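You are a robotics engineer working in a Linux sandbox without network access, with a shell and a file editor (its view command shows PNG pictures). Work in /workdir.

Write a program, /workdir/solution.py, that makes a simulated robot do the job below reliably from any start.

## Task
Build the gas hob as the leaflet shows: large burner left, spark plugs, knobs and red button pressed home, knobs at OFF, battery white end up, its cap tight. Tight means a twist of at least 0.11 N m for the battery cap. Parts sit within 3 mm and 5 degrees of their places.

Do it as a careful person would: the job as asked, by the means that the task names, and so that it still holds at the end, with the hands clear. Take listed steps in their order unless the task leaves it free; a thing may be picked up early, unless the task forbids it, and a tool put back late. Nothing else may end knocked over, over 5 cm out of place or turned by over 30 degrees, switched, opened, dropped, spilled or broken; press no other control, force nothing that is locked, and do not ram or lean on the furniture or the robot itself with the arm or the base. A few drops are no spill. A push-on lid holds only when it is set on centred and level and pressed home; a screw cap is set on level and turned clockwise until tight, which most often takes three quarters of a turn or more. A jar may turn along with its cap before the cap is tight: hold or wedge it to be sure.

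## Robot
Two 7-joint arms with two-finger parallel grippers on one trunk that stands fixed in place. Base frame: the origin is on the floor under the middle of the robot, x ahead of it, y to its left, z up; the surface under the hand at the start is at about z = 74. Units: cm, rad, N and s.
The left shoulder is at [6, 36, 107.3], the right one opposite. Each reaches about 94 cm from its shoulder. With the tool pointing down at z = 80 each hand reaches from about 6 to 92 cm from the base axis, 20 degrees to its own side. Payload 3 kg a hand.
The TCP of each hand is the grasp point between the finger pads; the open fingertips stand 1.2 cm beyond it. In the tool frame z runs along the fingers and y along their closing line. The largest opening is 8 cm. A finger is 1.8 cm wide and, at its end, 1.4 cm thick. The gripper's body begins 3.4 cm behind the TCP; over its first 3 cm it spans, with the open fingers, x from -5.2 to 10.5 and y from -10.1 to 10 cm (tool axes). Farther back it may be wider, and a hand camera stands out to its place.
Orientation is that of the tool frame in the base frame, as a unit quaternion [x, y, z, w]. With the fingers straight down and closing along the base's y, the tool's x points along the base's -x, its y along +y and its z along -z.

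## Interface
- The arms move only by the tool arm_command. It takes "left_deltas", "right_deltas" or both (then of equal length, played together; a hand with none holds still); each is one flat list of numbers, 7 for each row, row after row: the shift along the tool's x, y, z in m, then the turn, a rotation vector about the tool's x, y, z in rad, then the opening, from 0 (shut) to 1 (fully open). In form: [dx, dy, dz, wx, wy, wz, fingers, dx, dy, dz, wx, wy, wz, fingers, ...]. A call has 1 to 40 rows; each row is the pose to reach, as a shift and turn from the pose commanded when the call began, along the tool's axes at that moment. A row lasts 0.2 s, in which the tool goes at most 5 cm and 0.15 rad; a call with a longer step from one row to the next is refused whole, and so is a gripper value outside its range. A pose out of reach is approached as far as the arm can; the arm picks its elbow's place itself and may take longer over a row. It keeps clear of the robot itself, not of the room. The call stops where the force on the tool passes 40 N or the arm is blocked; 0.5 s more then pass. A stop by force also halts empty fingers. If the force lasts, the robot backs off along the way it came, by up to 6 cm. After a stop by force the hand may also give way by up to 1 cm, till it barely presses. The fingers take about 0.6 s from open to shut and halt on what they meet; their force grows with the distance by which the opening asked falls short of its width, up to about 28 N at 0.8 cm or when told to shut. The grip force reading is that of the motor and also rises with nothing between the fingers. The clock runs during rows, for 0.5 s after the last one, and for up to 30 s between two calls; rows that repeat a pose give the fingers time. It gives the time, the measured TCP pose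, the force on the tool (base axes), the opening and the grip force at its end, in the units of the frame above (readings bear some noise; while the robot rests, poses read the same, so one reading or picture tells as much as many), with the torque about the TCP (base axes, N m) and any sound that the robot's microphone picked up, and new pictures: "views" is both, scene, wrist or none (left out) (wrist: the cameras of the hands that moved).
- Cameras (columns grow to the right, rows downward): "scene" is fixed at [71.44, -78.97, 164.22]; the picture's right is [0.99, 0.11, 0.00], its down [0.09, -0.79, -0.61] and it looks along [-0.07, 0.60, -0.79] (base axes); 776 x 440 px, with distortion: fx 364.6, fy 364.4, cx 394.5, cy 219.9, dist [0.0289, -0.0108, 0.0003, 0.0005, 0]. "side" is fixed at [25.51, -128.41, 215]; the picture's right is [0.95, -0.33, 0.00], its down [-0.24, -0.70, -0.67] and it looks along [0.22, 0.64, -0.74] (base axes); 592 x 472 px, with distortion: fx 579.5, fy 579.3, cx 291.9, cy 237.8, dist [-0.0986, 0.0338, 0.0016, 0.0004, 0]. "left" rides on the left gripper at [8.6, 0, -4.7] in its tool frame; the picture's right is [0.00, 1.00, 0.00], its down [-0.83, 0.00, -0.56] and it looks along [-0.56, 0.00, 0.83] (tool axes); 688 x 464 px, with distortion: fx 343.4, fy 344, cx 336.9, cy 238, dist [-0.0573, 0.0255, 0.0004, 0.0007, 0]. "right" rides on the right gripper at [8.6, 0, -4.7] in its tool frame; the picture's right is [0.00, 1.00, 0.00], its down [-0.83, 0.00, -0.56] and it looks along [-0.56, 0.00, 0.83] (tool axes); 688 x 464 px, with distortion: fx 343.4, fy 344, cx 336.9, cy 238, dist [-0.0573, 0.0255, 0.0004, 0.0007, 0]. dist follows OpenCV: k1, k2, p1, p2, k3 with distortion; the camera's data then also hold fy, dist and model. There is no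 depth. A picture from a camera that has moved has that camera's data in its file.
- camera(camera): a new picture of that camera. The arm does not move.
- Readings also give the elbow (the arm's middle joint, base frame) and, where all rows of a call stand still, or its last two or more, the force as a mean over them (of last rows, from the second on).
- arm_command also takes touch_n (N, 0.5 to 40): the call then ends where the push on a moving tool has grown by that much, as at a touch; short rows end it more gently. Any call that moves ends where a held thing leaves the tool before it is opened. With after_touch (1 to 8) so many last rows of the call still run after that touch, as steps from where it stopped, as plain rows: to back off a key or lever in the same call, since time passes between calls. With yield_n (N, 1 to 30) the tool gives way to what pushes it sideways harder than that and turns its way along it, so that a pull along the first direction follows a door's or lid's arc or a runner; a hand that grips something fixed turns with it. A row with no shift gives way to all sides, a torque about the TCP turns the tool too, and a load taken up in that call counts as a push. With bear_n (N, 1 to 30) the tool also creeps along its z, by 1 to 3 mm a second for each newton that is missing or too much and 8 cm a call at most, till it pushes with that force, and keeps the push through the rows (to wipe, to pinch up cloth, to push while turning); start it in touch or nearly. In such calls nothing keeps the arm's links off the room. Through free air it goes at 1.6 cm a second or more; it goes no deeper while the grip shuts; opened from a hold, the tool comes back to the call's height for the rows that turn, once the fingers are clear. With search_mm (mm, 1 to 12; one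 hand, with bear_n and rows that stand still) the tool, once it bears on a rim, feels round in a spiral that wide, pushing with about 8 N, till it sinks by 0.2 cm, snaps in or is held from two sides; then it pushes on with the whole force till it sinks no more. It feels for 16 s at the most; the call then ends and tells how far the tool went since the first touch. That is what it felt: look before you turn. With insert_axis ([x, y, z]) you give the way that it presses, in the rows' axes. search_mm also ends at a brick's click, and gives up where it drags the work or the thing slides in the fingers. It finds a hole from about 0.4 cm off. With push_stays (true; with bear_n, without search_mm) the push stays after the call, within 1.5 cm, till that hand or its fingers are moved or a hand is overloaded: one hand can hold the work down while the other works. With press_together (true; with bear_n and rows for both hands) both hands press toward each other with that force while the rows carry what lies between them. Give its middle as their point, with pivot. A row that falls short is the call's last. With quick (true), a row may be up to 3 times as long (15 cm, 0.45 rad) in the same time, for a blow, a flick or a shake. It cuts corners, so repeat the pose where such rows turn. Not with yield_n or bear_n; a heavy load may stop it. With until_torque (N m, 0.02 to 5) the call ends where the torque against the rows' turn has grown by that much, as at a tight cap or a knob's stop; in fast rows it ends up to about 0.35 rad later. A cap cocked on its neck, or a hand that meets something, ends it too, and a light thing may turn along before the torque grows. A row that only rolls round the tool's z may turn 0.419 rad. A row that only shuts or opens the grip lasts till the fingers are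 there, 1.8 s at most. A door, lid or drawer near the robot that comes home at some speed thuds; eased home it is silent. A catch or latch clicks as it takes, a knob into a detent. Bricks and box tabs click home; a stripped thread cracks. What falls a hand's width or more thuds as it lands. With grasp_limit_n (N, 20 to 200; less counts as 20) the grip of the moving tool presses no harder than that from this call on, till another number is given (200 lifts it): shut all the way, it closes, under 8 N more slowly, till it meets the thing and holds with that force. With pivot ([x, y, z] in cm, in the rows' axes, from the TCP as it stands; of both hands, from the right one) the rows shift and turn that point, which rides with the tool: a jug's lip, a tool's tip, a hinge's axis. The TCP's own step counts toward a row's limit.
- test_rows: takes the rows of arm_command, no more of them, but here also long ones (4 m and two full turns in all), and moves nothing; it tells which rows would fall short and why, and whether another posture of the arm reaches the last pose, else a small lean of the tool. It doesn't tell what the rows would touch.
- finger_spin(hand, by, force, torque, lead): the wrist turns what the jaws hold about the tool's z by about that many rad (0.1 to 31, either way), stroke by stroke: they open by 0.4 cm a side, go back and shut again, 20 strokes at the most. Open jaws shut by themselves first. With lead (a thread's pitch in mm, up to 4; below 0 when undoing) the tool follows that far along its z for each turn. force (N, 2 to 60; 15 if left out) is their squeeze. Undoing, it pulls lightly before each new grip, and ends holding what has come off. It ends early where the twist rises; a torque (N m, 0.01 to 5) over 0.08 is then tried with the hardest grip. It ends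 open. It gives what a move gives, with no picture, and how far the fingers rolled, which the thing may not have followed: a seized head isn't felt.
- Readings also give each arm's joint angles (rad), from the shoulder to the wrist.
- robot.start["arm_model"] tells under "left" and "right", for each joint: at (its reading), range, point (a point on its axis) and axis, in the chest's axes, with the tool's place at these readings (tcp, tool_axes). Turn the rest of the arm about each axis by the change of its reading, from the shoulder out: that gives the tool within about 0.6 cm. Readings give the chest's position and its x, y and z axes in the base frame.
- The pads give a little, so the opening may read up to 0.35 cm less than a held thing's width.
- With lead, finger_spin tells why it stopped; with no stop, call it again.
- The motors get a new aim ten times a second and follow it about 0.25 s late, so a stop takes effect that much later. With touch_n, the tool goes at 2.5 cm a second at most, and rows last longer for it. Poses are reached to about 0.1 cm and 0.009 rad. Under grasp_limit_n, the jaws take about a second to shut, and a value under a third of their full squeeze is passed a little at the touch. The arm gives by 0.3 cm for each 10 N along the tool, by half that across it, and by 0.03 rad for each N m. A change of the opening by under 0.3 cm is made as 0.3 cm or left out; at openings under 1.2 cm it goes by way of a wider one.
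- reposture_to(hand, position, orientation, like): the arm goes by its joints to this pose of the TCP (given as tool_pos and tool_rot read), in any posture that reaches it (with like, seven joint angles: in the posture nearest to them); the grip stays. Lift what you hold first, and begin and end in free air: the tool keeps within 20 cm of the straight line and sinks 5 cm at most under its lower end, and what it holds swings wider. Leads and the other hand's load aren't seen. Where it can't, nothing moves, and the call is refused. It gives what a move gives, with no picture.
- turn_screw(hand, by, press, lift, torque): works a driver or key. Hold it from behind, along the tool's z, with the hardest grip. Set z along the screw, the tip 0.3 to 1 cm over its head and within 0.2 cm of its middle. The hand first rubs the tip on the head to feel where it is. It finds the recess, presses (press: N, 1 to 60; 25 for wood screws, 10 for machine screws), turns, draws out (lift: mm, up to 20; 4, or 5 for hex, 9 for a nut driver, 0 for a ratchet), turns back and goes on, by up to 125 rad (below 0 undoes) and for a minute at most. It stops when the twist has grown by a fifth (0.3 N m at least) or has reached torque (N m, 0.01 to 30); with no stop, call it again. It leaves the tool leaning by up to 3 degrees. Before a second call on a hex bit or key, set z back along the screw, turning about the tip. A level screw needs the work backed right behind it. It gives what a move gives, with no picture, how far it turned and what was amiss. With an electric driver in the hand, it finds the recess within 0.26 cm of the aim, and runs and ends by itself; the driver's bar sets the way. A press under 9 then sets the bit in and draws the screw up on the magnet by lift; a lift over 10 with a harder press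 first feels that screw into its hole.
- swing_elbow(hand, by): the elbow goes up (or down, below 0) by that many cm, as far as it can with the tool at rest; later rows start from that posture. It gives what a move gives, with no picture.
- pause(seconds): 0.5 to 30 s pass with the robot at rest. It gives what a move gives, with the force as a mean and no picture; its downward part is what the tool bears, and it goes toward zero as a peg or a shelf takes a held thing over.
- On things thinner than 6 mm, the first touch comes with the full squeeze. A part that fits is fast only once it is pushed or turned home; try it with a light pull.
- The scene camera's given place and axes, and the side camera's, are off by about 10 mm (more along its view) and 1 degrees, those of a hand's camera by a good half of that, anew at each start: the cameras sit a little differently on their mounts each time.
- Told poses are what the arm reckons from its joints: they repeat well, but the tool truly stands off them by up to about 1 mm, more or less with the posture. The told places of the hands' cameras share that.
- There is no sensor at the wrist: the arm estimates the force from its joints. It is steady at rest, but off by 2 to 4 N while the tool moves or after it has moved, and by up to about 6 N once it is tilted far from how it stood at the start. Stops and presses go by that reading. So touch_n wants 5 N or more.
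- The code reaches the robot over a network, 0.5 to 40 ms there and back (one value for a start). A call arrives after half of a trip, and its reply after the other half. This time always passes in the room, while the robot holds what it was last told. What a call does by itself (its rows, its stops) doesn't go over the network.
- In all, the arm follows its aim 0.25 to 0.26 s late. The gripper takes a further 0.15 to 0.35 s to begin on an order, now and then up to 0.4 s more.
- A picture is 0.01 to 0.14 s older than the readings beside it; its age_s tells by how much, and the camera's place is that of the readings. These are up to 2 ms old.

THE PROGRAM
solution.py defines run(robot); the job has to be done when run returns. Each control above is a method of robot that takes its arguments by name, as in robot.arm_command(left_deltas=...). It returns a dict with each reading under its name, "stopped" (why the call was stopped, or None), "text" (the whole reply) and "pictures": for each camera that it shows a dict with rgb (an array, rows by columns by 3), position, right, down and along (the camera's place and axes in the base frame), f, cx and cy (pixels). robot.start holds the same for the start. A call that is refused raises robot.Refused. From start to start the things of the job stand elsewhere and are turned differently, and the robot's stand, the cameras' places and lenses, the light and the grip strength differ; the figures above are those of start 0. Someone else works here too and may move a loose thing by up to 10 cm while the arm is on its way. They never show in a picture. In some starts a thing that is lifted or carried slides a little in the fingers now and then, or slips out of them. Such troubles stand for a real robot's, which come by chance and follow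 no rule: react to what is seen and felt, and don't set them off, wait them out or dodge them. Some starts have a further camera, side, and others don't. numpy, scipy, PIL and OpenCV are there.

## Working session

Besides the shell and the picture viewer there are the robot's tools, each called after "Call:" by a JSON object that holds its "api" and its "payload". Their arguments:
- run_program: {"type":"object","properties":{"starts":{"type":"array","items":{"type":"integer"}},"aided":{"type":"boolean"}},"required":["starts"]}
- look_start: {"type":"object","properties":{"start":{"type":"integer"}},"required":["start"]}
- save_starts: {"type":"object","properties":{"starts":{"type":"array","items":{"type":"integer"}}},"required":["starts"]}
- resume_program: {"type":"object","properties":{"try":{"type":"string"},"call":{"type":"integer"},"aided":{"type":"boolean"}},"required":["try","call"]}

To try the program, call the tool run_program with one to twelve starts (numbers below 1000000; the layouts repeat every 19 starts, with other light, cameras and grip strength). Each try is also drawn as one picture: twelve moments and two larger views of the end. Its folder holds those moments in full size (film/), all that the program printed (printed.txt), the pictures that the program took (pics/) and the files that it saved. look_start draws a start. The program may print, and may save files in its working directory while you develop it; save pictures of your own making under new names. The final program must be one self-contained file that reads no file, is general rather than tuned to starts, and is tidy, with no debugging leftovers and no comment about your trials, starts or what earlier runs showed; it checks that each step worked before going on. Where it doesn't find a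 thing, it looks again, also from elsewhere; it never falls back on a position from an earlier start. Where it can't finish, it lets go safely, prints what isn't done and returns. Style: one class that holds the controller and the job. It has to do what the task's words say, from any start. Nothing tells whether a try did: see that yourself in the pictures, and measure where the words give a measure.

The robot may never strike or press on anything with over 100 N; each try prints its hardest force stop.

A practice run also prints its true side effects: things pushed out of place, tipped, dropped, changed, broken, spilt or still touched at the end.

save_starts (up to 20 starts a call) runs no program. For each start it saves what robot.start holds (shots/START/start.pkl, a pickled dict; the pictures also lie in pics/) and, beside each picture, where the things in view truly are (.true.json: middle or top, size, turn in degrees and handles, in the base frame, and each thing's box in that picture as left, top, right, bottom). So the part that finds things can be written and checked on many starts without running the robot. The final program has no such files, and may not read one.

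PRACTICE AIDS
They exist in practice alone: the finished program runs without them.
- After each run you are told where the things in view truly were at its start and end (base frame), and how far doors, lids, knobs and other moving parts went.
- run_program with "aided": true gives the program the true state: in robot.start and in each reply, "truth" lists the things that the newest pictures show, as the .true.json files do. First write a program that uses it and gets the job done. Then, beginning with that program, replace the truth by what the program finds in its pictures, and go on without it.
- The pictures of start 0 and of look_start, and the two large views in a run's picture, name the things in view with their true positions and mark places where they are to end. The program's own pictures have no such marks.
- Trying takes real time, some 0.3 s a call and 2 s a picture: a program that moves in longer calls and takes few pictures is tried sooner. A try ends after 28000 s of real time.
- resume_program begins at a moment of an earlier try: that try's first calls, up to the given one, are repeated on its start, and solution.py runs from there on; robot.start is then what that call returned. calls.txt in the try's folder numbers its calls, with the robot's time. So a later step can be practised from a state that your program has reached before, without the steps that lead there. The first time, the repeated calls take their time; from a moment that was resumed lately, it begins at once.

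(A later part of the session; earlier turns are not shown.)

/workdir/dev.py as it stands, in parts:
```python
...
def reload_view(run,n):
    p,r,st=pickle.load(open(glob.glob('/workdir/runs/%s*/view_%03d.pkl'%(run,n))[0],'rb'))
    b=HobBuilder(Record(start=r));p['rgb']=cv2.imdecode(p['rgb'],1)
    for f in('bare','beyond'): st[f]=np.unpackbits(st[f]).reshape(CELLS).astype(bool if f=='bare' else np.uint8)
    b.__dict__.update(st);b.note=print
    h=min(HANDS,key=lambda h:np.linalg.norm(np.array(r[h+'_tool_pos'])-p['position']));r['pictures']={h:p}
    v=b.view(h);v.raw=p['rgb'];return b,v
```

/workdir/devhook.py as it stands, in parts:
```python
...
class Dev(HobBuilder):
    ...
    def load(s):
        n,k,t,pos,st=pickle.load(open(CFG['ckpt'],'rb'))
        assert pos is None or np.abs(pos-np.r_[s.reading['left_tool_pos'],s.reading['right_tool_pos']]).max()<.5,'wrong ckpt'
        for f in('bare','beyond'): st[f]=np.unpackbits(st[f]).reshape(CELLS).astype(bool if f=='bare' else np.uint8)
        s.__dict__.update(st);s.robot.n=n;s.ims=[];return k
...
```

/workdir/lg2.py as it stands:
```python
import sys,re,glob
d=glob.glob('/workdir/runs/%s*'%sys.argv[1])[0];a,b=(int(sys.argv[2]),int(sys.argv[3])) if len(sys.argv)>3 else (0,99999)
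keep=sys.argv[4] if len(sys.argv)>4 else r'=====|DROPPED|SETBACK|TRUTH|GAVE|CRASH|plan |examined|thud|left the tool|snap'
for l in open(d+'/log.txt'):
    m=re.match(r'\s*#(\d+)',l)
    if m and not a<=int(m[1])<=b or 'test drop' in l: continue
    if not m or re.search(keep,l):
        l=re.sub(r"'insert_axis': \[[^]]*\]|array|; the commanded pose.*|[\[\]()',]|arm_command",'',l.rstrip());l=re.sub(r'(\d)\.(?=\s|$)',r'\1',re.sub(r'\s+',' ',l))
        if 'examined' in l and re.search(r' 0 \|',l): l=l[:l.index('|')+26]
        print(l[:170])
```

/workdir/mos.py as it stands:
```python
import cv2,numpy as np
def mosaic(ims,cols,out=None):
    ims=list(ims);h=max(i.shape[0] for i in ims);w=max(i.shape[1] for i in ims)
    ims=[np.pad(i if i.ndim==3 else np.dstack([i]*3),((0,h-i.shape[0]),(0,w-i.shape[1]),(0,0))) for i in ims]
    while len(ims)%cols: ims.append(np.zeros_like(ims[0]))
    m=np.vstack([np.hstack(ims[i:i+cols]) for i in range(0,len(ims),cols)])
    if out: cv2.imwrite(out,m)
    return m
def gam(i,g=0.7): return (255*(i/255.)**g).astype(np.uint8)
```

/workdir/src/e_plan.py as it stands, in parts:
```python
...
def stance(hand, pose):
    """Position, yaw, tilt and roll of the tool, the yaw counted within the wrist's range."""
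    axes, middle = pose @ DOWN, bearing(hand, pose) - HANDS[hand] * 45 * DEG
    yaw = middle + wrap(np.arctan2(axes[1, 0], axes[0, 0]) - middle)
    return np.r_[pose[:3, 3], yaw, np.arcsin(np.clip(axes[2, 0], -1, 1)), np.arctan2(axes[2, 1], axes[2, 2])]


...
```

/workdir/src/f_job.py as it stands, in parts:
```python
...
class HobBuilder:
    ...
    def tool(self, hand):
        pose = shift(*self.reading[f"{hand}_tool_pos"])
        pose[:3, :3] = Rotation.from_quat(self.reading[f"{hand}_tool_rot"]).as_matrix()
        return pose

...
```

```bash
cd /workdir && cat > rd.py <<'E'
import sys,glob,pickle,numpy as np
np.set_printoptions(suppress=True,linewidth=220,precision=2)
import dev
from dev import *
d=glob.glob('/workdir/runs/%s*'%sys.argv[1])[0];a,b=int(sys.argv[2]),int(sys.argv[3])
for f in sorted(glob.glob(d+'/view_*.pkl')):
    n=int(f[-7:-4])
    if a<=n<=b:
        B,v=reload_view(sys.argv[1],n);r=B.reading
        for h in ('left','right'):
            print(n,h[0],(stance(h,B.tool(h))*[1,1,1,57.3,57.3,57.3]).round(1),np.array(r[h+'_joint angles']),np.array(r[h+'_elbow']),r[h+'_ft_force'])
E
cat dev.py | head -40; python3 rd.py 037_start46 100 143; sed -n 108,146p runs/037_start46/calls.txt | cut -c1-200
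```

```text
import pickle,glob,json,sys,os
for _f in sorted(glob.glob('/workdir/src/*.py')): exec(open(_f).read())
from mos import mosaic,gam
exec(open('/workdir/devold.py').read())
def reload_view(run,n):
    p,r,st=pickle.load(open(glob.glob('/workdir/runs/%s*/view_%03d.pkl'%(run,n))[0],'rb'))
    b=HobBuilder(Record(start=r));p['rgb']=cv2.imdecode(p['rgb'],1)
    for f in('bare','beyond'): st[f]=np.unpackbits(st[f]).reshape(CELLS).astype(bool if f=='bare' else np.uint8)
    b.__dict__.update(st);b.note=print
    h=min(HANDS,key=lambda h:np.linalg.norm(np.array(r[h+'_tool_pos'])-p['position']));r['pictures']={h:p}
    v=b.view(h);v.raw=p['rgb'];return b,v
102 l [ 35.   41.1 112.8  -0.   -0.1  -0.2] [ 0.01 -0.87 -0.15  2.66 -0.11  1.35 -0.06] [-12.9   37.49 133.9 ] [1.0, -1.8, -1.5]
102 r [70.9 -0.1 84.9 29.  -0.1 -0.1] [ 0.47  0.87  0.05  1.33 -0.05  0.95  0.03] [ 32.09 -22.31 121.49] [0.5, 1.6, -1.1]
107 l [ 35.   41.1 112.8  -0.   -0.1  -0.2] [ 0.01 -0.87 -0.15  2.66 -0.11  1.35 -0.06] [-12.9   37.49 133.9 ] [0.7, -1.7, -1.3]
107 r [70.9 -0.2 90.2 28.9  0.2 -0.2] [ 0.47  0.79  0.05  1.34 -0.05  1.02  0.03] [ 30.97 -23.01 123.79] [2.0, 0.5, -1.3]
109 l [ 45.8  35.5  85.2 -45.1  20.1  -0.1] [ 1.69 -0.23 -1.68  2.83  0.61  0.04 -1.42] [ 15.09  43.09 137.9 ] [-0.1, -1.3, -0.2]
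109 r [ 35.  -40.8 113.1  -0.    0.   -0.1] [ 0.1  -0.89 -0.21  2.65 -0.16  1.37  0.01] [-13.11 -39.69 133.52] [0.9, 0.1, -1.0]
116 l [ 53.5  10.5  81.7 -45.3  20.9  -0.5] [ 2.85 -0.85 -2.12  2.04  1.81 -0.57 -2.36] [ 33.51  36.78 124.88] [-0.8, -0.2, -1.0]
116 r [ 34.9 -40.8 113.1   0.    0.    0. ] [ 0.1  -0.89 -0.21  2.65 -0.16  1.37  0.01] [-13.11 -39.69 133.52] [0.1, 0.5, -1.0]
117 l [ 53.6  10.1  83.2 -45.4  20.9  -0.5] [ 2.86 -0.82 -2.12  2.01  1.9  -0.58 -2.43] [ 32.98  36.5  125.61] [-0.2, -0.3, -0.8]
117 r [ 35.  -40.8 113.1  -0.    0.   -0.1] [ 0.1  -0.89 -0.21  2.65 -0.16  1.37  0.01] [-13.11 -39.69 133.52] [0.4, 0.8, -1.3]
118 l [ 53.4   9.5  82.7 -45.7  21.4  -0.9] [ 2.86 -0.84 -2.11  2.02  1.85 -0.57 -2.39] [ 33.3   36.51 125.19] [-1.2, -1.1, -2.8]
118 r [ 35.  -40.8 113.1   0.    0.    0. ] [ 0.1  -0.89 -0.21  2.65 -0.16  1.37  0.01] [-13.11 -39.69 133.52] [0.8, 0.8, -0.9]
119 l [ 53.2   9.   82.3 -45.7  21.9  -0.9] [ 2.86 -0.85 -2.1   2.04  1.79 -0.57 -2.33] [ 33.52  36.51 124.89] [-0.1, 0.3, -0.4]
119 r [ 35.  -40.8 113.1  -0.    0.   -0.1] [ 0.1  -0.89 -0.21  2.65 -0.16  1.37  0.01] [-13.11 -39.69 133.52] [0.5, 0.6, -0.6]
120 l [ 53.4   8.7  83.3 -45.5  22.3  -1.6] [ 2.85 -0.84 -2.09  2.02  1.84 -0.57 -2.38] [ 33.32  36.5  125.31] [-0.3, -2.3, 0.1]
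120 r [ 35.  -40.8 113.1  -0.    0.    0. ] [ 0.1  -0.89 -0.21  2.65 -0.16  1.37  0.01] [-13.11 -39.69 133.52] [0.8, 0.1, -0.5]
124 l [ 51.8  18.1  83.9 -30.3  20.    0. ] [ 2.69 -0.67 -2.08  2.26  1.74 -0.54 -2.01] [ 29.71  39.41 129.49] [-0.7, -2.4, -2.5]
124 r [ 34.9 -40.8 113.1   0.    0.    0. ] [ 0.1  -0.89 -0.21  2.65 -0.16  1.37  0.01] [-13.11 -39.69 133.52] [1.7, 1.2, -0.6]
126 l [ 51.9  17.9  96.6 -29.7  20.5  -0. ] [ 2.87 -0.29 -2.4   2.02  2.85 -0.56 -3.04] [ 21.7   34.7  135.91] [0.2, -0.5, 1.0]
126 r [ 34.9 -40.8 113.1   0.    0.    0. ] [ 0.1  -0.89 -0.21  2.65 -0.16  1.37  0.01] [-13.11 -39.69 133.52] [2.2, 1.3, -1.0]
128 l [ 51.5  19.3  96.8 -29.4  20.2   0.1] [ 2.81 -0.27 -2.38  2.05  2.88 -0.56 -3.08] [ 21.1   35.19 136.2 ] [4.1, 15.3, -4.7]
128 r [49.4  7.4 89.8 62.1  3.   0.8] [ 0.58  0.41  0.2   2.01 -0.08  0.68 -0.25] [ 21.69 -23.59 133.09] [-1.7, -16.2, 4.2]
132 l [ 51.6  19.2  97.2 -30.1  20.4  -0.3] [ 2.76 -0.27 -2.32  2.04  2.88 -0.57 -3.09] [ 21.1   35.58 136.2 ] [-1.1, -1.6, 0.7]
132 r [ 66.   -8.9 101.4   0.1 -10.1   0. ] [ 0.43  0.49 -0.03  1.5   0.09  1.31  0.37] [ 26.2  -27.11 131.4 ] [0.7, 0.2, 1.7]
134 l [ 51.6  19.2  97.2 -30.   20.5  -0.2] [ 2.75 -0.27 -2.32  2.04  2.88 -0.57 -3.09] [ 21.1  35.7 136.2] [0.2, -0.9, 0.5]
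134 r [ 55.3  12.1  88.7 -23.9  -2.    0.5] [ 0.    0.96  1.    1.58 -0.84  1.09  1.63] [ 34.4  -28.99 121.8 ] [0.7, -0.9, 0.5]
138 l [ 51.6  19.2  97.2 -30.1  20.5  -0.2] [ 2.75 -0.27 -2.32  2.04  2.87 -0.57 -3.09] [ 21.09  35.59 136.19] [0.8, -0.8, -0.1]
138 r [ 66.1  -8.8 101.4   0.  -10.2   0.1] [-0.41  0.86  1.18  1.46 -0.67  1.48  0.8 ] [ 32.9 -39.4 125.5] [0.6, 1.0, -2.5]
141 l [ 51.5  19.4  97.2 -29.7  20.2  -0.1] [ 2.75 -0.27 -2.32  2.04  2.87 -0.58 -3.08] [ 21.09  35.7  136.19] [-1.2, 2.2, -1.2]
141 r [55.7 11.1 89.1 10.5 -2.   0.9] [ 0.09  0.84  0.84  1.59 -0.66  1.04  0.93] [ 32.6  -27.48 124.31] [5.2, -5.4, 0.4]
108 318.5 s arm_command
109 322.1 s arm_command
110 323.5 s arm_command
111 324.2 s arm_command
112 325.8 s arm_command
113 327.4 s arm_command
114 328.5 s arm_command
115 332.9 s arm_command
116 333.6 s arm_command
117 335.1 s arm_command
118 336.6 s arm_command
119 338.2 s arm_command
120 339.7 s arm_command
121 342.6 s arm_command
122 344.4 s arm_command
123 346.1 s arm_command
124 347.6 s arm_command
125 349.6 s arm_command
126 350.4 s arm_command
127 352.9 s arm_command
128 356.8 s arm_command
129 357.8 s arm_command
130 358.7 s arm_command
131 359.7 s arm_command
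132 362.4 s arm_command
133 365.3 s arm_command
134 370.0 s arm_command
135 371.8 s arm_command
136 372.5 s arm_command
137 373.5 s arm_command
138 376.2 s arm_command
139 379.4 s arm_command
140 381.1 s swing_elbow
141 384.1 s arm_command
142 385.1 s arm_command
143 386.4 s arm_command
144 390.3 s arm_command
145 391.3 s arm_command
```

View /workdir/runs/037_start46/film.png

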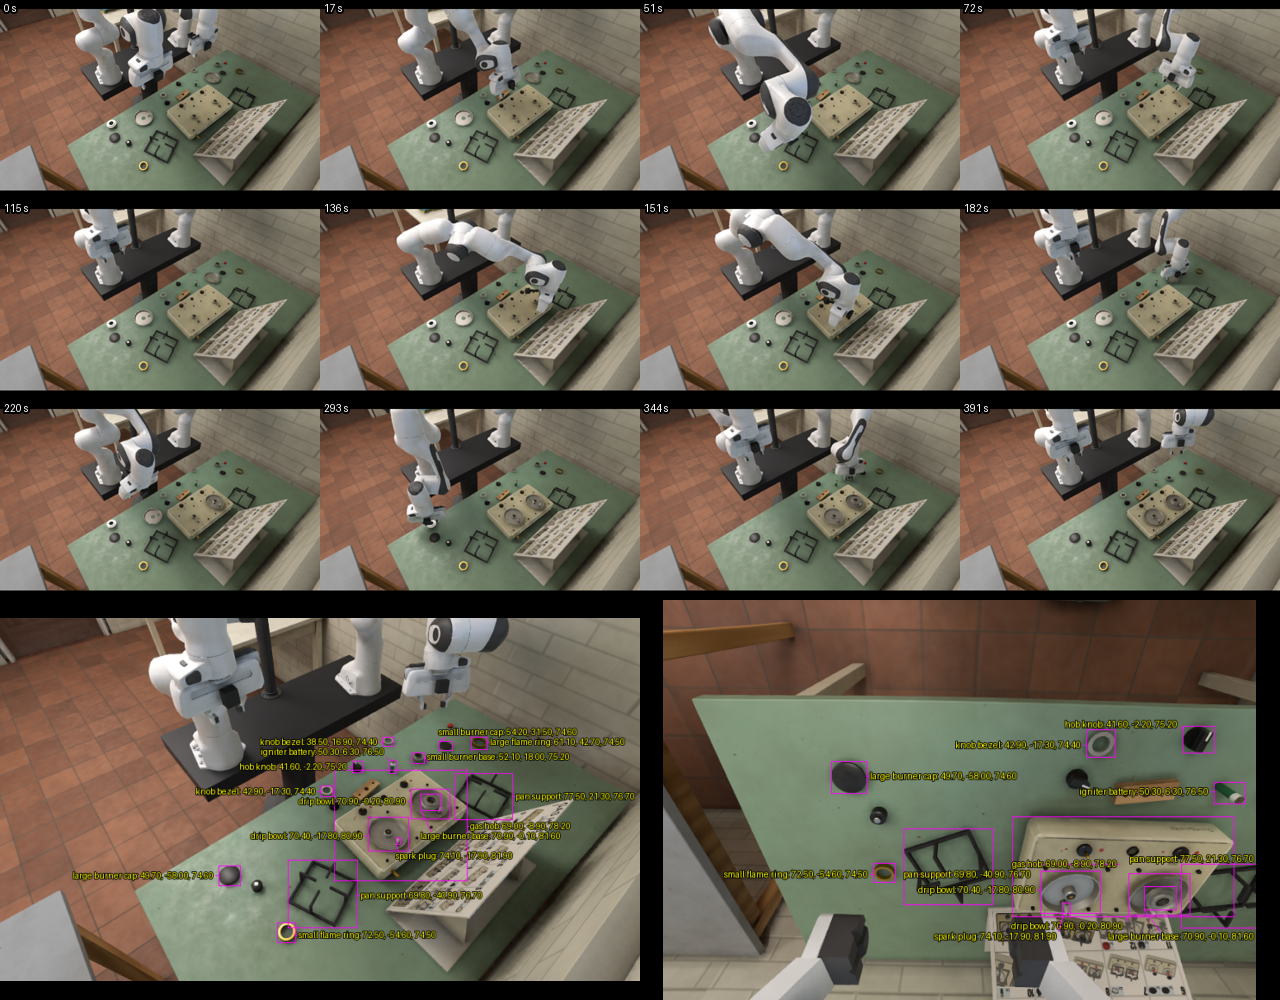

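```bash
cd /workdir && python3 lg2.py 037_start42 0 9999 '=====|SETBACK|GAVE|CRASH|plan |examined|thud|left the tool|stopped|elbow' | tail -42; echo; python3 lg2.py 037_start45 0 9999 '=====|SETBACK|GAVE|CRASH|plan |examined|thud|left the tool|stopped|elbow' | tail -28
```

```text
#160 ===== 9 small burner cap wall 588
#160 plan small burner cap left 0.73 63 36 75 -30 0 0 59 -18 84 -43 0 0
 #175 {touch_n: 10} stopped in row 3 left hand: the force on the tool changed by as much as was asked
 #177 {bear_n: 8 search_mm: 3} the left tool went since the first touch: -0.27 0.08 -0.39 | stopped in row 5 left hand: it sank and bears again or is held from two sides
#180 ===== 10 pan support wall 654
#180 plan pan support left 0.49 66 20 80 13 0 0 61 -0 86 2 0 0
#191 ===== 11 pan support wall 680
#191 plan pan support right 0.31 64 -41 80 -9 0 0 56 -18 86 2 0 0
#193 elbow left 15.03 -12.92 38.1 133.79
#206 ===== 12 bezel wall 711
#206 plan bezel right 0.87 46 -34 75 30 10 0 48 -1 82 17 10 0
#218 ===== 13 bezel wall 739
#218 plan bezel left 1.76 38 39 75 0 -10 0 49 -19 82 -163 -10 0
#220 elbow right -19.06 -12.52 -34.39 134.09
#233 ===== 14 knob wall 775
#233 plan knob left 4.18 40 -20 76 35 20 0 48 -1 84 2 20 0
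#252 ===== 15 knob wall 819
#252 plan knob left 3.65 41 7 76 9 20 0 46 18 76 -75 20 0
#267 examined knob 46.8 18.3 74.8 2.45 -10.03 |0.68 -10 46.2 18.1 75.1 1 76 363 299 |0.52 -106 46.2 18.5 75.5 99 24 648 231
#269 examined knob 46.1 18.1 74.8 7 -3.8 |0.67 -4 46.2 18.1 75.1 2 77 323 300 |0.50 -110 46.2 18.3 75.4 108 21 695 222
#271 examined knob 46.2 18.1 74.8 1.5 -1.36 |0.70 -1 46.2 18.2 75.2 1 85 405 303 |0.52 -60 48.1 -1 82.3 0 -16 16 103
#285 examined knob 52.2 -21.6 81.8 8 -102.29 |0.47 -102 54.4 -22.9 81.9 120 -5 131 159 |0.38 -153 48.1 -1 82.3 0 -34 58 167
#289 examined knob 51.8 -9.6 81 8 -145.05 |0.29 -145 54.8 -2.2 81.4 115 -20 49 136 |0.12 -153 45 -7.5 75.2 105 6 24 130
#292 examined knob 51.3 2.4 81.8 8 -31.36 |0.63 -31 56.6 2.1 81.7 173 -5 45 90 |0.17 -117 44.8 -6.1 75.4 115 -6 0 99
#296 examined knob 63.2 -21.2 82.1 8 -89.02 |0.43 -89 63 -18.3 81.9 101 -14 184 96 |0.47 -98 62.2 -20.6 82.2 86 -9 77 154
#300 examined knob 62.8 -9.2 81 8 -117.77 |0.46 -118 61.7 -11.5 81.8 80 -7 169 166 |0.39 -153 61.6 -4.3 82.5 77 -20 212 162
#302 elbow right -12.46 -12.89 -38.3 133.82
#304 examined knob 62.3 2.8 82.4 8 -2.25 |0.74 -2 67 -1.9 84.4 95 17 36 68 |0.66 -3 66.6 -1.2 84.3 123 16 22 99
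#308 examined knob 67 -1.9 81 1.5 -223.13 |0.31 -223 63.4 -1.1 83.7 97 -34 628 192 |0.04 -236 65.6 -1 82.6 133 -32 435 133
#316 examined knob 87.3 -41.2 74.8 8.0 -93.91 |0.22 -94 83.5 -36.8 78.2 60 -7 0 84 |0.27 -111 81.6 -36.1 76.7 60 6 30 125
#322 SETBACK the knob was not found
#331 examined knob 44.6 -9.7 74.8 21.01 -39.3 |0.65 -39 48.1 -1 82.3 0 -16 0 175 |0.34 -47 46.2 10.1 79.2 77 -3 11 49
#334 examined knob 46.3 17.6 74.8 2 18.56 |0.75 19 46.3 18.1 75 2 70 178 214 |0.51 -76 48.1 -1 82.3 0 -22 0 131
#334 plan knob left 8.67 46 18 76 -178 -40 0 48 -19 84 -178 -40 0
#336 SETBACK the left arm does not reach its aim
#338 plan knob left 1.84 46 18 75 -44 0 0 58 20 75 -45 0 0
#340 SETBACK the left arm does not reach its aim
#342 plan knob left 2.49 46 18 75 -90 0 0 58 20 75 -90 0 0
#348 SETBACK the left arm does not reach its aim
#348 GAVE UP 15
#349 SETBACK the left arm does not reach its aim
#350 SETBACK the left arm does not reach its aim

#196 ===== 11 pan support wall 685
#196 plan pan support right 0.45 73 -46 80 -0 0 0 66 -3 86 -5 0 0
#209 ===== 12 bezel wall 717
#209 plan bezel left 0.82 42 -11 75 -45 10 0 60 15 82 -20 10 0
#211 elbow right -13.19 -13.3 -38.78 133.5
#224 ===== 13 bezel wall 749
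#224 plan bezel left 0.84 54 53 75 15 10 0 58 -2 82 -20 10 0
#237 ===== 14 knob wall 778
#237 plan knob right 2.18 47 20 76 154 -10 0 60 15 83 -5 -10 0
#239 elbow left 15.09 -12.9 37.89 133.91
#257 ===== 15 knob wall 829
#257 plan knob right 5.05 50 -13 76 93 30 0 58 -2 84 -5 30 0
#274 ===== 16 battery wall 872
#274 plan battery left 0.43 51 5 79 0 0 0 59 6 82 -5 0 0
 #276 {views: wrist} stopped in row 14 left hand: the force on the tool passed its limit at 40 N the readings are from after the stop
#276 SETBACK the left arm was stopped on its way: stopped in row 14 left hand: the force on the tool passed its limit at 40 N the readings are from after the stop
 #277 {} stopped in row 3 right hand: the force on the tool passed its limit at 40 N the readings are from after the stop
#279 plan battery left 0.47 51 5 79 -75 0 0 59 6 82 -5 0 0
#291 ===== 17 battery cap wall 919
#291 plan battery cap right 0.45 56 -34 76 -0 0 0 59 6 83 -5 0 0
#294 SETBACK the right arm does not reach its aim
#296 plan battery cap right 0.59 56 -34 76 45 0 0 59 6 83 -5 0 0
#298 SETBACK the right arm does not reach its aim
#300 plan battery cap right 0.62 56 -34 76 -45 0 0 59 6 83 -5 0 0
#302 SETBACK the right arm does not reach its aim
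#304 plan battery cap right 1.04 56 -35 76 90 0 0 59 6 83 -5 0 0
#306 SETBACK the right arm does not reach its aim
#306 GAVE UP 17
```

```bash
cd /workdir && for s in 41 44; do python3 lg2.py 037_start$s 0 9999 'SETBACK|GAVE|CRASH|examined|thud|left the tool|passed its|elbow' ; grep -c snap runs/037_start$s/log.txt; echo; done; grep -c snap runs/037_start43/log.txt; python3 - <<'E'
import pickle
s=pickle.load(open('/workdir/shots/0/start.pkl','rb'))
import json
print(json.dumps(s['arm_model']['left']))
print({k:v for k,v in s['arm_model'].items() if k not in('left','right')})
E
```

```text
#3 elbow left 11.07 -13.1 41.01 133.29
 #59 {} stopped in row 1 right hand: the force on the tool passed its limit at 40 N the readings are from after the stop
#119 elbow right 10.88 -10.39 -24.81 133.3
 #127 {views: wrist} stopped in row 1 left hand: the held thing left the tool
#127 SETBACK the large flame ring slipped out of the fingers
#134 examined large flame ring 64.9 34.6 74.8 2.59 110.58 |0.82 111 64.8 34.6 74.5 0 152 38 353 |0.24 -351 64.7 35 76 40 -2 466 314
#387 elbow right -10.24 -13.0 -40.6 133.5
5

#69 elbow left 12.14 -12.69 36.08 134.11
 #76 {} stopped in row 1 right hand: the force on the tool passed its limit at 40 N the readings are from after the stop
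 #93 {} stopped in row 6 right hand: the held thing left the tool
#93 SETBACK the large burner base slipped out of the fingers
#98 examined large burner base 56.6 -46.5 74.8 2.55 169.06 |0.90 169 56.4 -46.3 75.2 1 217 34 437 |0.42 -289 56.7 -46.6 75.9 30 16 354 458
#112 elbow right -12.24 -13.01 -38.0 133.8
#167 elbow right -12.71 -13.11 -38.57 133.7
#197 elbow left 12.91 -12.98 38.62 133.7
#232 elbow right -23.99 -12.8 -36.82 133.98
#248 elbow left 14.12 -13.3 41.01 133.2
#264 elbow right -16.41 -13.11 -40.3 133.5
 #271 {views: wrist} stopped in row 1 left hand: the held thing left the tool
#271 SETBACK the battery slipped out of the fingers
#276 examined battery 56.3 13.9 74.8 3.22 -105.71 |0.13 -106 62.5 4.8 78.9 0 -17 0 72 |0.38 -125 55.7 14.3 76.3 141 9 274 156
#278 examined battery 56 10.3 74.8 7 6.34 |0.72 6 56.4 13.8 74.6 88 50 160 151 |0.10 -104 62.5 4.8 78.9 0 -17 0 67
#280 examined battery 56.4 13.8 74.8 1.5 13.52 |0.72 14 56.4 13.8 74.7 89 67 194 203 |0.40 -147 55.7 13.7 75.5 107 14 346 201
#291 elbow left 18.42 22.72 43.09 134.51
#294 examined battery 56.3 40.1 74.8 2.79 -104.46 |0.48 -104 56.6 39.8 74.9 96 14 420 188 |0.02 -316 56.3 39.5 76 142 -19 280 189
#296 examined battery 56.1 40.1 74.8 7 7.13 |0.73 7 56.4 39.7 74.7 91 55 271 153 |0.27 -133 55.9 38.1 76 135 -9 107 118
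#298 examined battery 56.4 39.7 74.8 1.5 10.57 |0.73 11 56.4 39.7 74.7 91 70 448 198 |0.00 -289 56.9 39.7 76.3 159 -22 154 170
#315 elbow left -18.96 -9.81 23.6 132.99
#385 elbow right -10.2 -13.3 -40.3 133.31
#405 elbow left 24.3 -13.13 38.5 133.61
5

5
{"at": [0.20193, 0.19687, 0.10978, 1.97344, -0.02601, 0.97267, 0.32481], "range": [[-2.86234, 2.86234], [-1.72788, 1.72788], [-2.86234, 2.86234], [0.10472, 3.03687], [-2.86234, 2.86234], [-0.57596, 3.12414], [-3.64774, 2.07694]], "point": [[6.0, 36.0, 0.0], [6.0, 36.0, 0.0], [12.05, 34.76, 30.99], [19.75, 32.26, 29.39], [54.3, 20.87, 14.58], [54.3, 20.87, 14.58], [62.64, 18.07, 3.88]], "axis": [[0.0, 0.0, -1.0], [0.2006, 0.9797, 0.0], [-0.1916, 0.0392, -0.9807], [0.3047, 0.9522, -0.0214], [-0.7833, 0.2633, 0.5631], [0.3186, 0.9479, 0.0], [0.0, 0.0, 1.0]], "slides": [false, false, false, false, false, false, false], "tcp": [62.64, 18.07, -6.12], "tool_axes": [[-1.0, -0.0005, 0.0], [-0.0005, 1.0, 0.0], [0.0, 0.0, -1.0]]}
{}
```

```bash
cd /workdir; python3 rd.py 037_start42 252 350 | awk '$2=="l"' | tail -28 | cut -c1-150; echo;  python3 rd.py 037_start45 237 306 | awk '$2=="r"' | cut -c1-150; python3 lg2.py 037_start41 53 62 '.'; python3 lg2.py 037_start44 70 78 '.'
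```

```text
292 l [ 43.   22.7  90.3 -39.7  10.7   1.9] [ 1.25  0.31 -1.11  2.35 -2.48 -0.56  2.09] [ 17.09  25.92 136.29] [0.4, -0.6, 0.4]
294 l [ 42.8  23.   90.6 -39.3  10.6   2.4] [ 1.32  0.31 -1.18  2.36 -2.48 -0.57  2.09] [ 16.6   25.59 136.39] [0.1, 0.1, 0.6]
296 l [ 42.6  23.3  90.9 -38.5  11.    2.2] [ 1.33  0.3  -1.2   2.37 -2.47 -0.57  2.09] [ 16.4   25.92 136.59] [0.0, -0.6, 0.3]
298 l [ 42.5  23.6  91.1 -38.   11.    2.2] [ 1.36  0.3  -1.24  2.38 -2.47 -0.57  2.09] [ 16.12  25.9  136.7 ] [0.1, -1.1, -0.3]
300 l [ 42.3  24.   91.3 -37.5  11.5   2.3] [ 1.4   0.29 -1.28  2.39 -2.47 -0.56  2.09] [ 15.71  26.3  136.9 ] [-0.5, -1.7, 0.0]
303 l [ 42.2  24.   91.9 -37.6  12.    2.4] [ 1.45  0.28 -1.34  2.4  -2.48 -0.57  2.09] [ 15.18  26.4  137.11] [-0.2, -1.4, 0.3]
304 l [ 42.4  23.8  91.9 -37.6  12.    2.4] [ 1.45  0.29 -1.33  2.39 -2.47 -0.57  2.09] [ 15.3   26.19 137.  ] [-0.4, -1.1, 0.8]
306 l [ 42.2  24.2  92.1 -37.1  12.    2.5] [ 1.48  0.29 -1.38  2.4  -2.47 -0.57  2.09] [ 14.99  26.3  137.09] [1.1, -0.3, -1.0]
308 l [ 42.1  24.4  92.2 -36.5  12.5   2.5] [ 1.51  0.28 -1.42  2.41 -2.47 -0.56  2.09] [ 14.7   26.6  137.31] [0.3, -1.0, 0.6]
310 l [ 42.   24.2  92.2 -37.   12.5   2.5] [ 1.52  0.28 -1.42  2.42 -2.47 -0.56  2.09] [ 14.59  26.6  137.39] [1.6, -1.0, 0.6]
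311 l [ 42.   24.4  92.2 -37.4  11.9   2.7] [ 1.52  0.29 -1.42  2.41 -2.48 -0.57  2.09] [ 14.68  26.3  137.29] [1.4, -0.5, 0.9]
312 l [ 42.1  24.6  92.2 -37.9  11.9   2.6] [ 1.5   0.29 -1.4   2.41 -2.47 -0.58  2.07] [ 14.8   26.4  137.21] [0.7, -0.7, 0.4]
314 l [ 42.   24.9  92.4 -37.4  12.4   2.8] [ 1.53  0.27 -1.44  2.42 -2.49 -0.56  2.08] [ 14.48  26.9  137.49] [-0.1, -1.5, 1.2]
316 l [ 41.8  25.1  92.6 -36.9  12.4   2.8] [ 1.56  0.27 -1.48  2.42 -2.5  -0.56  2.09] [ 14.31  27.   137.6 ] [0.6, -0.5, 0.7]
318 l [ 41.6  25.4  92.8 -36.4  12.4   2.8] [ 1.59  0.27 -1.51  2.43 -2.49 -0.57  2.09] [ 14.01  27.02 137.7 ] [1.6, -2.0, 0.4]
320 l [ 41.6  25.7  93.  -35.9  12.9   3. ] [ 1.64  0.26 -1.56  2.44 -2.5  -0.56  2.09] [ 13.7   27.29 137.8 ] [0.2, -2.2, 1.7]
322 l [ 41.5  25.9  93.  -35.4  12.8   2.9] [ 1.65  0.26 -1.59  2.45 -2.49 -0.56  2.09] [ 13.59  27.31 137.81] [0.7, -2.2, 1.3]
325 l [ 41.5  25.7  93.3 -35.5  13.3   3.1] [ 1.68  0.26 -1.61  2.45 -2.48 -0.56  2.09] [ 13.3   27.18 137.93] [1.6, -2.3, 1.9]
327 l [ 41.4  25.8  93.4 -35.   13.4   3. ] [ 1.7   0.27 -1.64  2.45 -2.48 -0.57  2.09] [ 13.1   27.09 137.9 ] [0.4, -2.9, 1.6]
329 l [ 41.3  26.   93.5 -35.   13.4   3. ] [ 1.72  0.27 -1.66  2.46 -2.48 -0.57  2.09] [ 13.    27.19 138.01] [0.1, -3.3, 0.9]
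331 l [ 41.2  26.2  93.6 -34.6  13.4   3. ] [ 1.74  0.27 -1.68  2.46 -2.48 -0.57  2.09] [ 12.8   27.09 137.99] [0.8, -2.1, 1.3]
333 l [ 41.3  26.1  93.4 -34.6  13.4   3. ] [ 1.71  0.27 -1.66  2.46 -2.48 -0.57  2.09] [ 13.    27.1  137.89] [0.4, -1.7, 1.4]
334 l [ 41.4  26.   93.2 -33.7  13.4   3.5] [ 1.71  0.29 -1.66  2.46 -2.46 -0.57  2.09] [ 12.9   26.4  137.71] [0.9, -2.1, 0.6]
335 l [ 41.5  25.8  92.8 -38.9  11.9   3.3] [ 1.58  0.26 -1.51  2.43 -2.52 -0.57  2.07] [ 14.1   27.41 137.79] [-0.4, -2.0, 0.7]
338 l [ 41.9  25.1  92.1 -47.6   9.4   4.1] [ 1.34  0.22 -1.2   2.37 -2.66 -0.57  2.09] [ 15.7   28.19 137.5 ] [0.2, -2.1, 0.5]
339 l [ 42.5  23.9  90.6 -47.6   8.4   3.7] [ 1.21  0.28 -1.05  2.33 -2.61 -0.57  2.07] [ 17.19  26.79 136.63] [1.5, -1.4, 1.1]
342 l [ 44.2  21.   85.4 -45.5   5.3   2. ] [ 0.97  0.46 -0.76  2.22 -2.5  -0.57  2.09] [ 21.58  23.19 133.  ] [1.1, -0.7, 0.7]
343 l [ 44.9  19.9  85.  -63.    3.6   1.5] [ 0.68  0.45 -0.39  2.12 -2.79 -0.57  2.08] [ 23.92  25.49 132.5 ] [0.4, -1.7, 1.0]

237 r [ 34.8 -40.8 113.   -0.3   0.    0. ] [ 0.07 -0.89 -0.18  2.66 -0.14  1.36 -0.01] [-13.3  -38.78 133.5 ] [1.0, 0.0, -0.8]
240 r [ 46.6  20.5  85.3 153.8 -10.1  -0.1] [ 0.82  0.72  0.19  1.61 -0.4   0.83 -1.45] [ 23.18 -15.29 125.81] [0.2, 0.3, -0.4]
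247 r [ 59.8  15.1  85.9  -4.7 -10.1   0. ] [ 0.83  0.95 -0.16  1.13  0.28  1.2   0.69] [ 27.5  -14.39 118.89] [-1.0, -0.2, -1.6]
257 r [ 59.7  14.8  91.   -5.2 -10.5  -0. ] [ 0.82  0.88 -0.16  1.14  0.26  1.27  0.71] [ 26.99 -15.21 121.22] [0.0, -1.2, -2.1]
258 r [ 50.4 -12.7  85.5  93.3  29.9  -0.3] [-0.2   0.3   0.62  2.43  0.87  0.42 -2.04] [ 22.31 -34.38 135.59] [-0.7, -0.5, 0.9]
265 r [57.9 -2.4 86.1 -4.5 30.3 -0.2] [ 0.83  0.75 -0.07  1.58  2.45 -0.57 -1.73] [ 24.89 -15.99 124.9 ] [1.4, 0.4, -0.8]
274 r [57.7 -2.8 90.3 -4.6 30.5  0.2] [ 1.02  0.69 -0.37  1.56  2.85 -0.57 -2.08] [ 22.31 -15.3  126.61] [-0.2, 1.4, -1.6]
279 r [ 51.3 -15.   96.2  -3.7  22.8   0.7] [ 0.79  0.27 -0.25  2.    2.85 -0.57 -2.3 ] [ 18.79 -25.9  135.59] [1.6, 1.2, -0.8]
281 r [ 50.8 -15.8  96.6  -3.5  22.4   0.5] [ 0.78  0.24 -0.24  2.02  2.85 -0.58 -2.31] [ 18.29 -26.59 136.  ] [1.5, 0.7, -0.3]
287 r [ 50.3 -16.7  97.   -3.2  22.2   1. ] [ 0.76  0.21 -0.24  2.05  2.86 -0.57 -2.34] [ 17.78 -27.5  136.49] [1.3, 0.7, -0.4]
291 r [ 50.3 -16.7  97.   -3.2  22.2   1. ] [ 0.76  0.21 -0.24  2.05  2.86 -0.57 -2.34] [ 17.78 -27.5  136.49] [1.1, 0.6, -0.1]
293 r [ 51.4 -20.7  94.2  -2.6  17.7   0.7] [ 0.36  0.27  0.07  2.04  2.88 -0.57 -2.48] [ 21.02 -29.8  135.61] [0.0, 0.7, -0.4]
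296 r [ 53.3 -26.6  88.   -1.7  11.    1.1] [ 0.02  0.44  0.26  1.97  2.88 -0.57 -2.66] [ 26.72 -33.51 132.51] [1.1, -0.5, -2.6]
297 r [ 53.6 -27.6  87.4   4.4  10.2   0.6] [-0.05  0.47  0.31  1.96  2.86 -0.57 -2.79] [ 27.31 -34.61 132.01] [0.1, 1.8, -0.4]
300 r [ 53.9 -28.3  86.5  13.    9.7   0.4] [-0.14  0.51  0.39  1.94  2.83 -0.58 -2.93] [ 28.22 -36.02 131.2 ] [-0.2, 0.4, 0.2]
301 r [ 54.  -28.9  86.2   6.9   9.6   0.5] [-0.11  0.51  0.35  1.94  2.83 -0.57 -2.83] [ 28.3  -35.69 131.2 ] [0.4, 0.0, -0.1]
304 r [ 54.3 -29.2  85.7  -2.8   9.    0.8] [-0.07  0.52  0.29  1.92  2.83 -0.58 -2.66] [ 28.69 -35.1  130.69] [0.5, -0.4, -1.2]
305 r [ 54.2 -29.8  85.4   7.1   9.    0.6] [-0.11  0.53  0.32  1.92  2.85 -0.57 -2.88] [ 28.9  -36.   130.62] [-0.2, 0.4, 0.4]
#53 hob 0.84 0.07 -0.08 -0.01 -0.13
#53 check 0.9 -0 -0 -0.02 -0.2 -0.3 0 
#53 ===== 2 drip bowl wall 239
#53 plan drip bowl right 0.86 54 -43 76 63 0 0 72 -6 82 -21 0 0
#54 close look 0.93 -0.1 -0.05 0 0.32
 #59 {} stopped in row 1 right hand: the force on the tool passed its limit at 40 N the readings are from after the stop
#60 gripped 7.16 -0.02 -0.04 0.01 1.2 1.5 -0.9
#62 held 0.0 0.91 -0.04 0.05 0.02 -0.4 -0 0.1
#62 hob 0.85 0.06 -0.08 -0.01 -0.2
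#70 close look 0.98 0.05 -0 0 0.04
 #76 {} stopped in row 1 right hand: the force on the tool passed its limit at 40 N the readings are from after the stop
#77 gripped 7.14 0 -0.01 0.03 -0.9 0.2 -2.7
```

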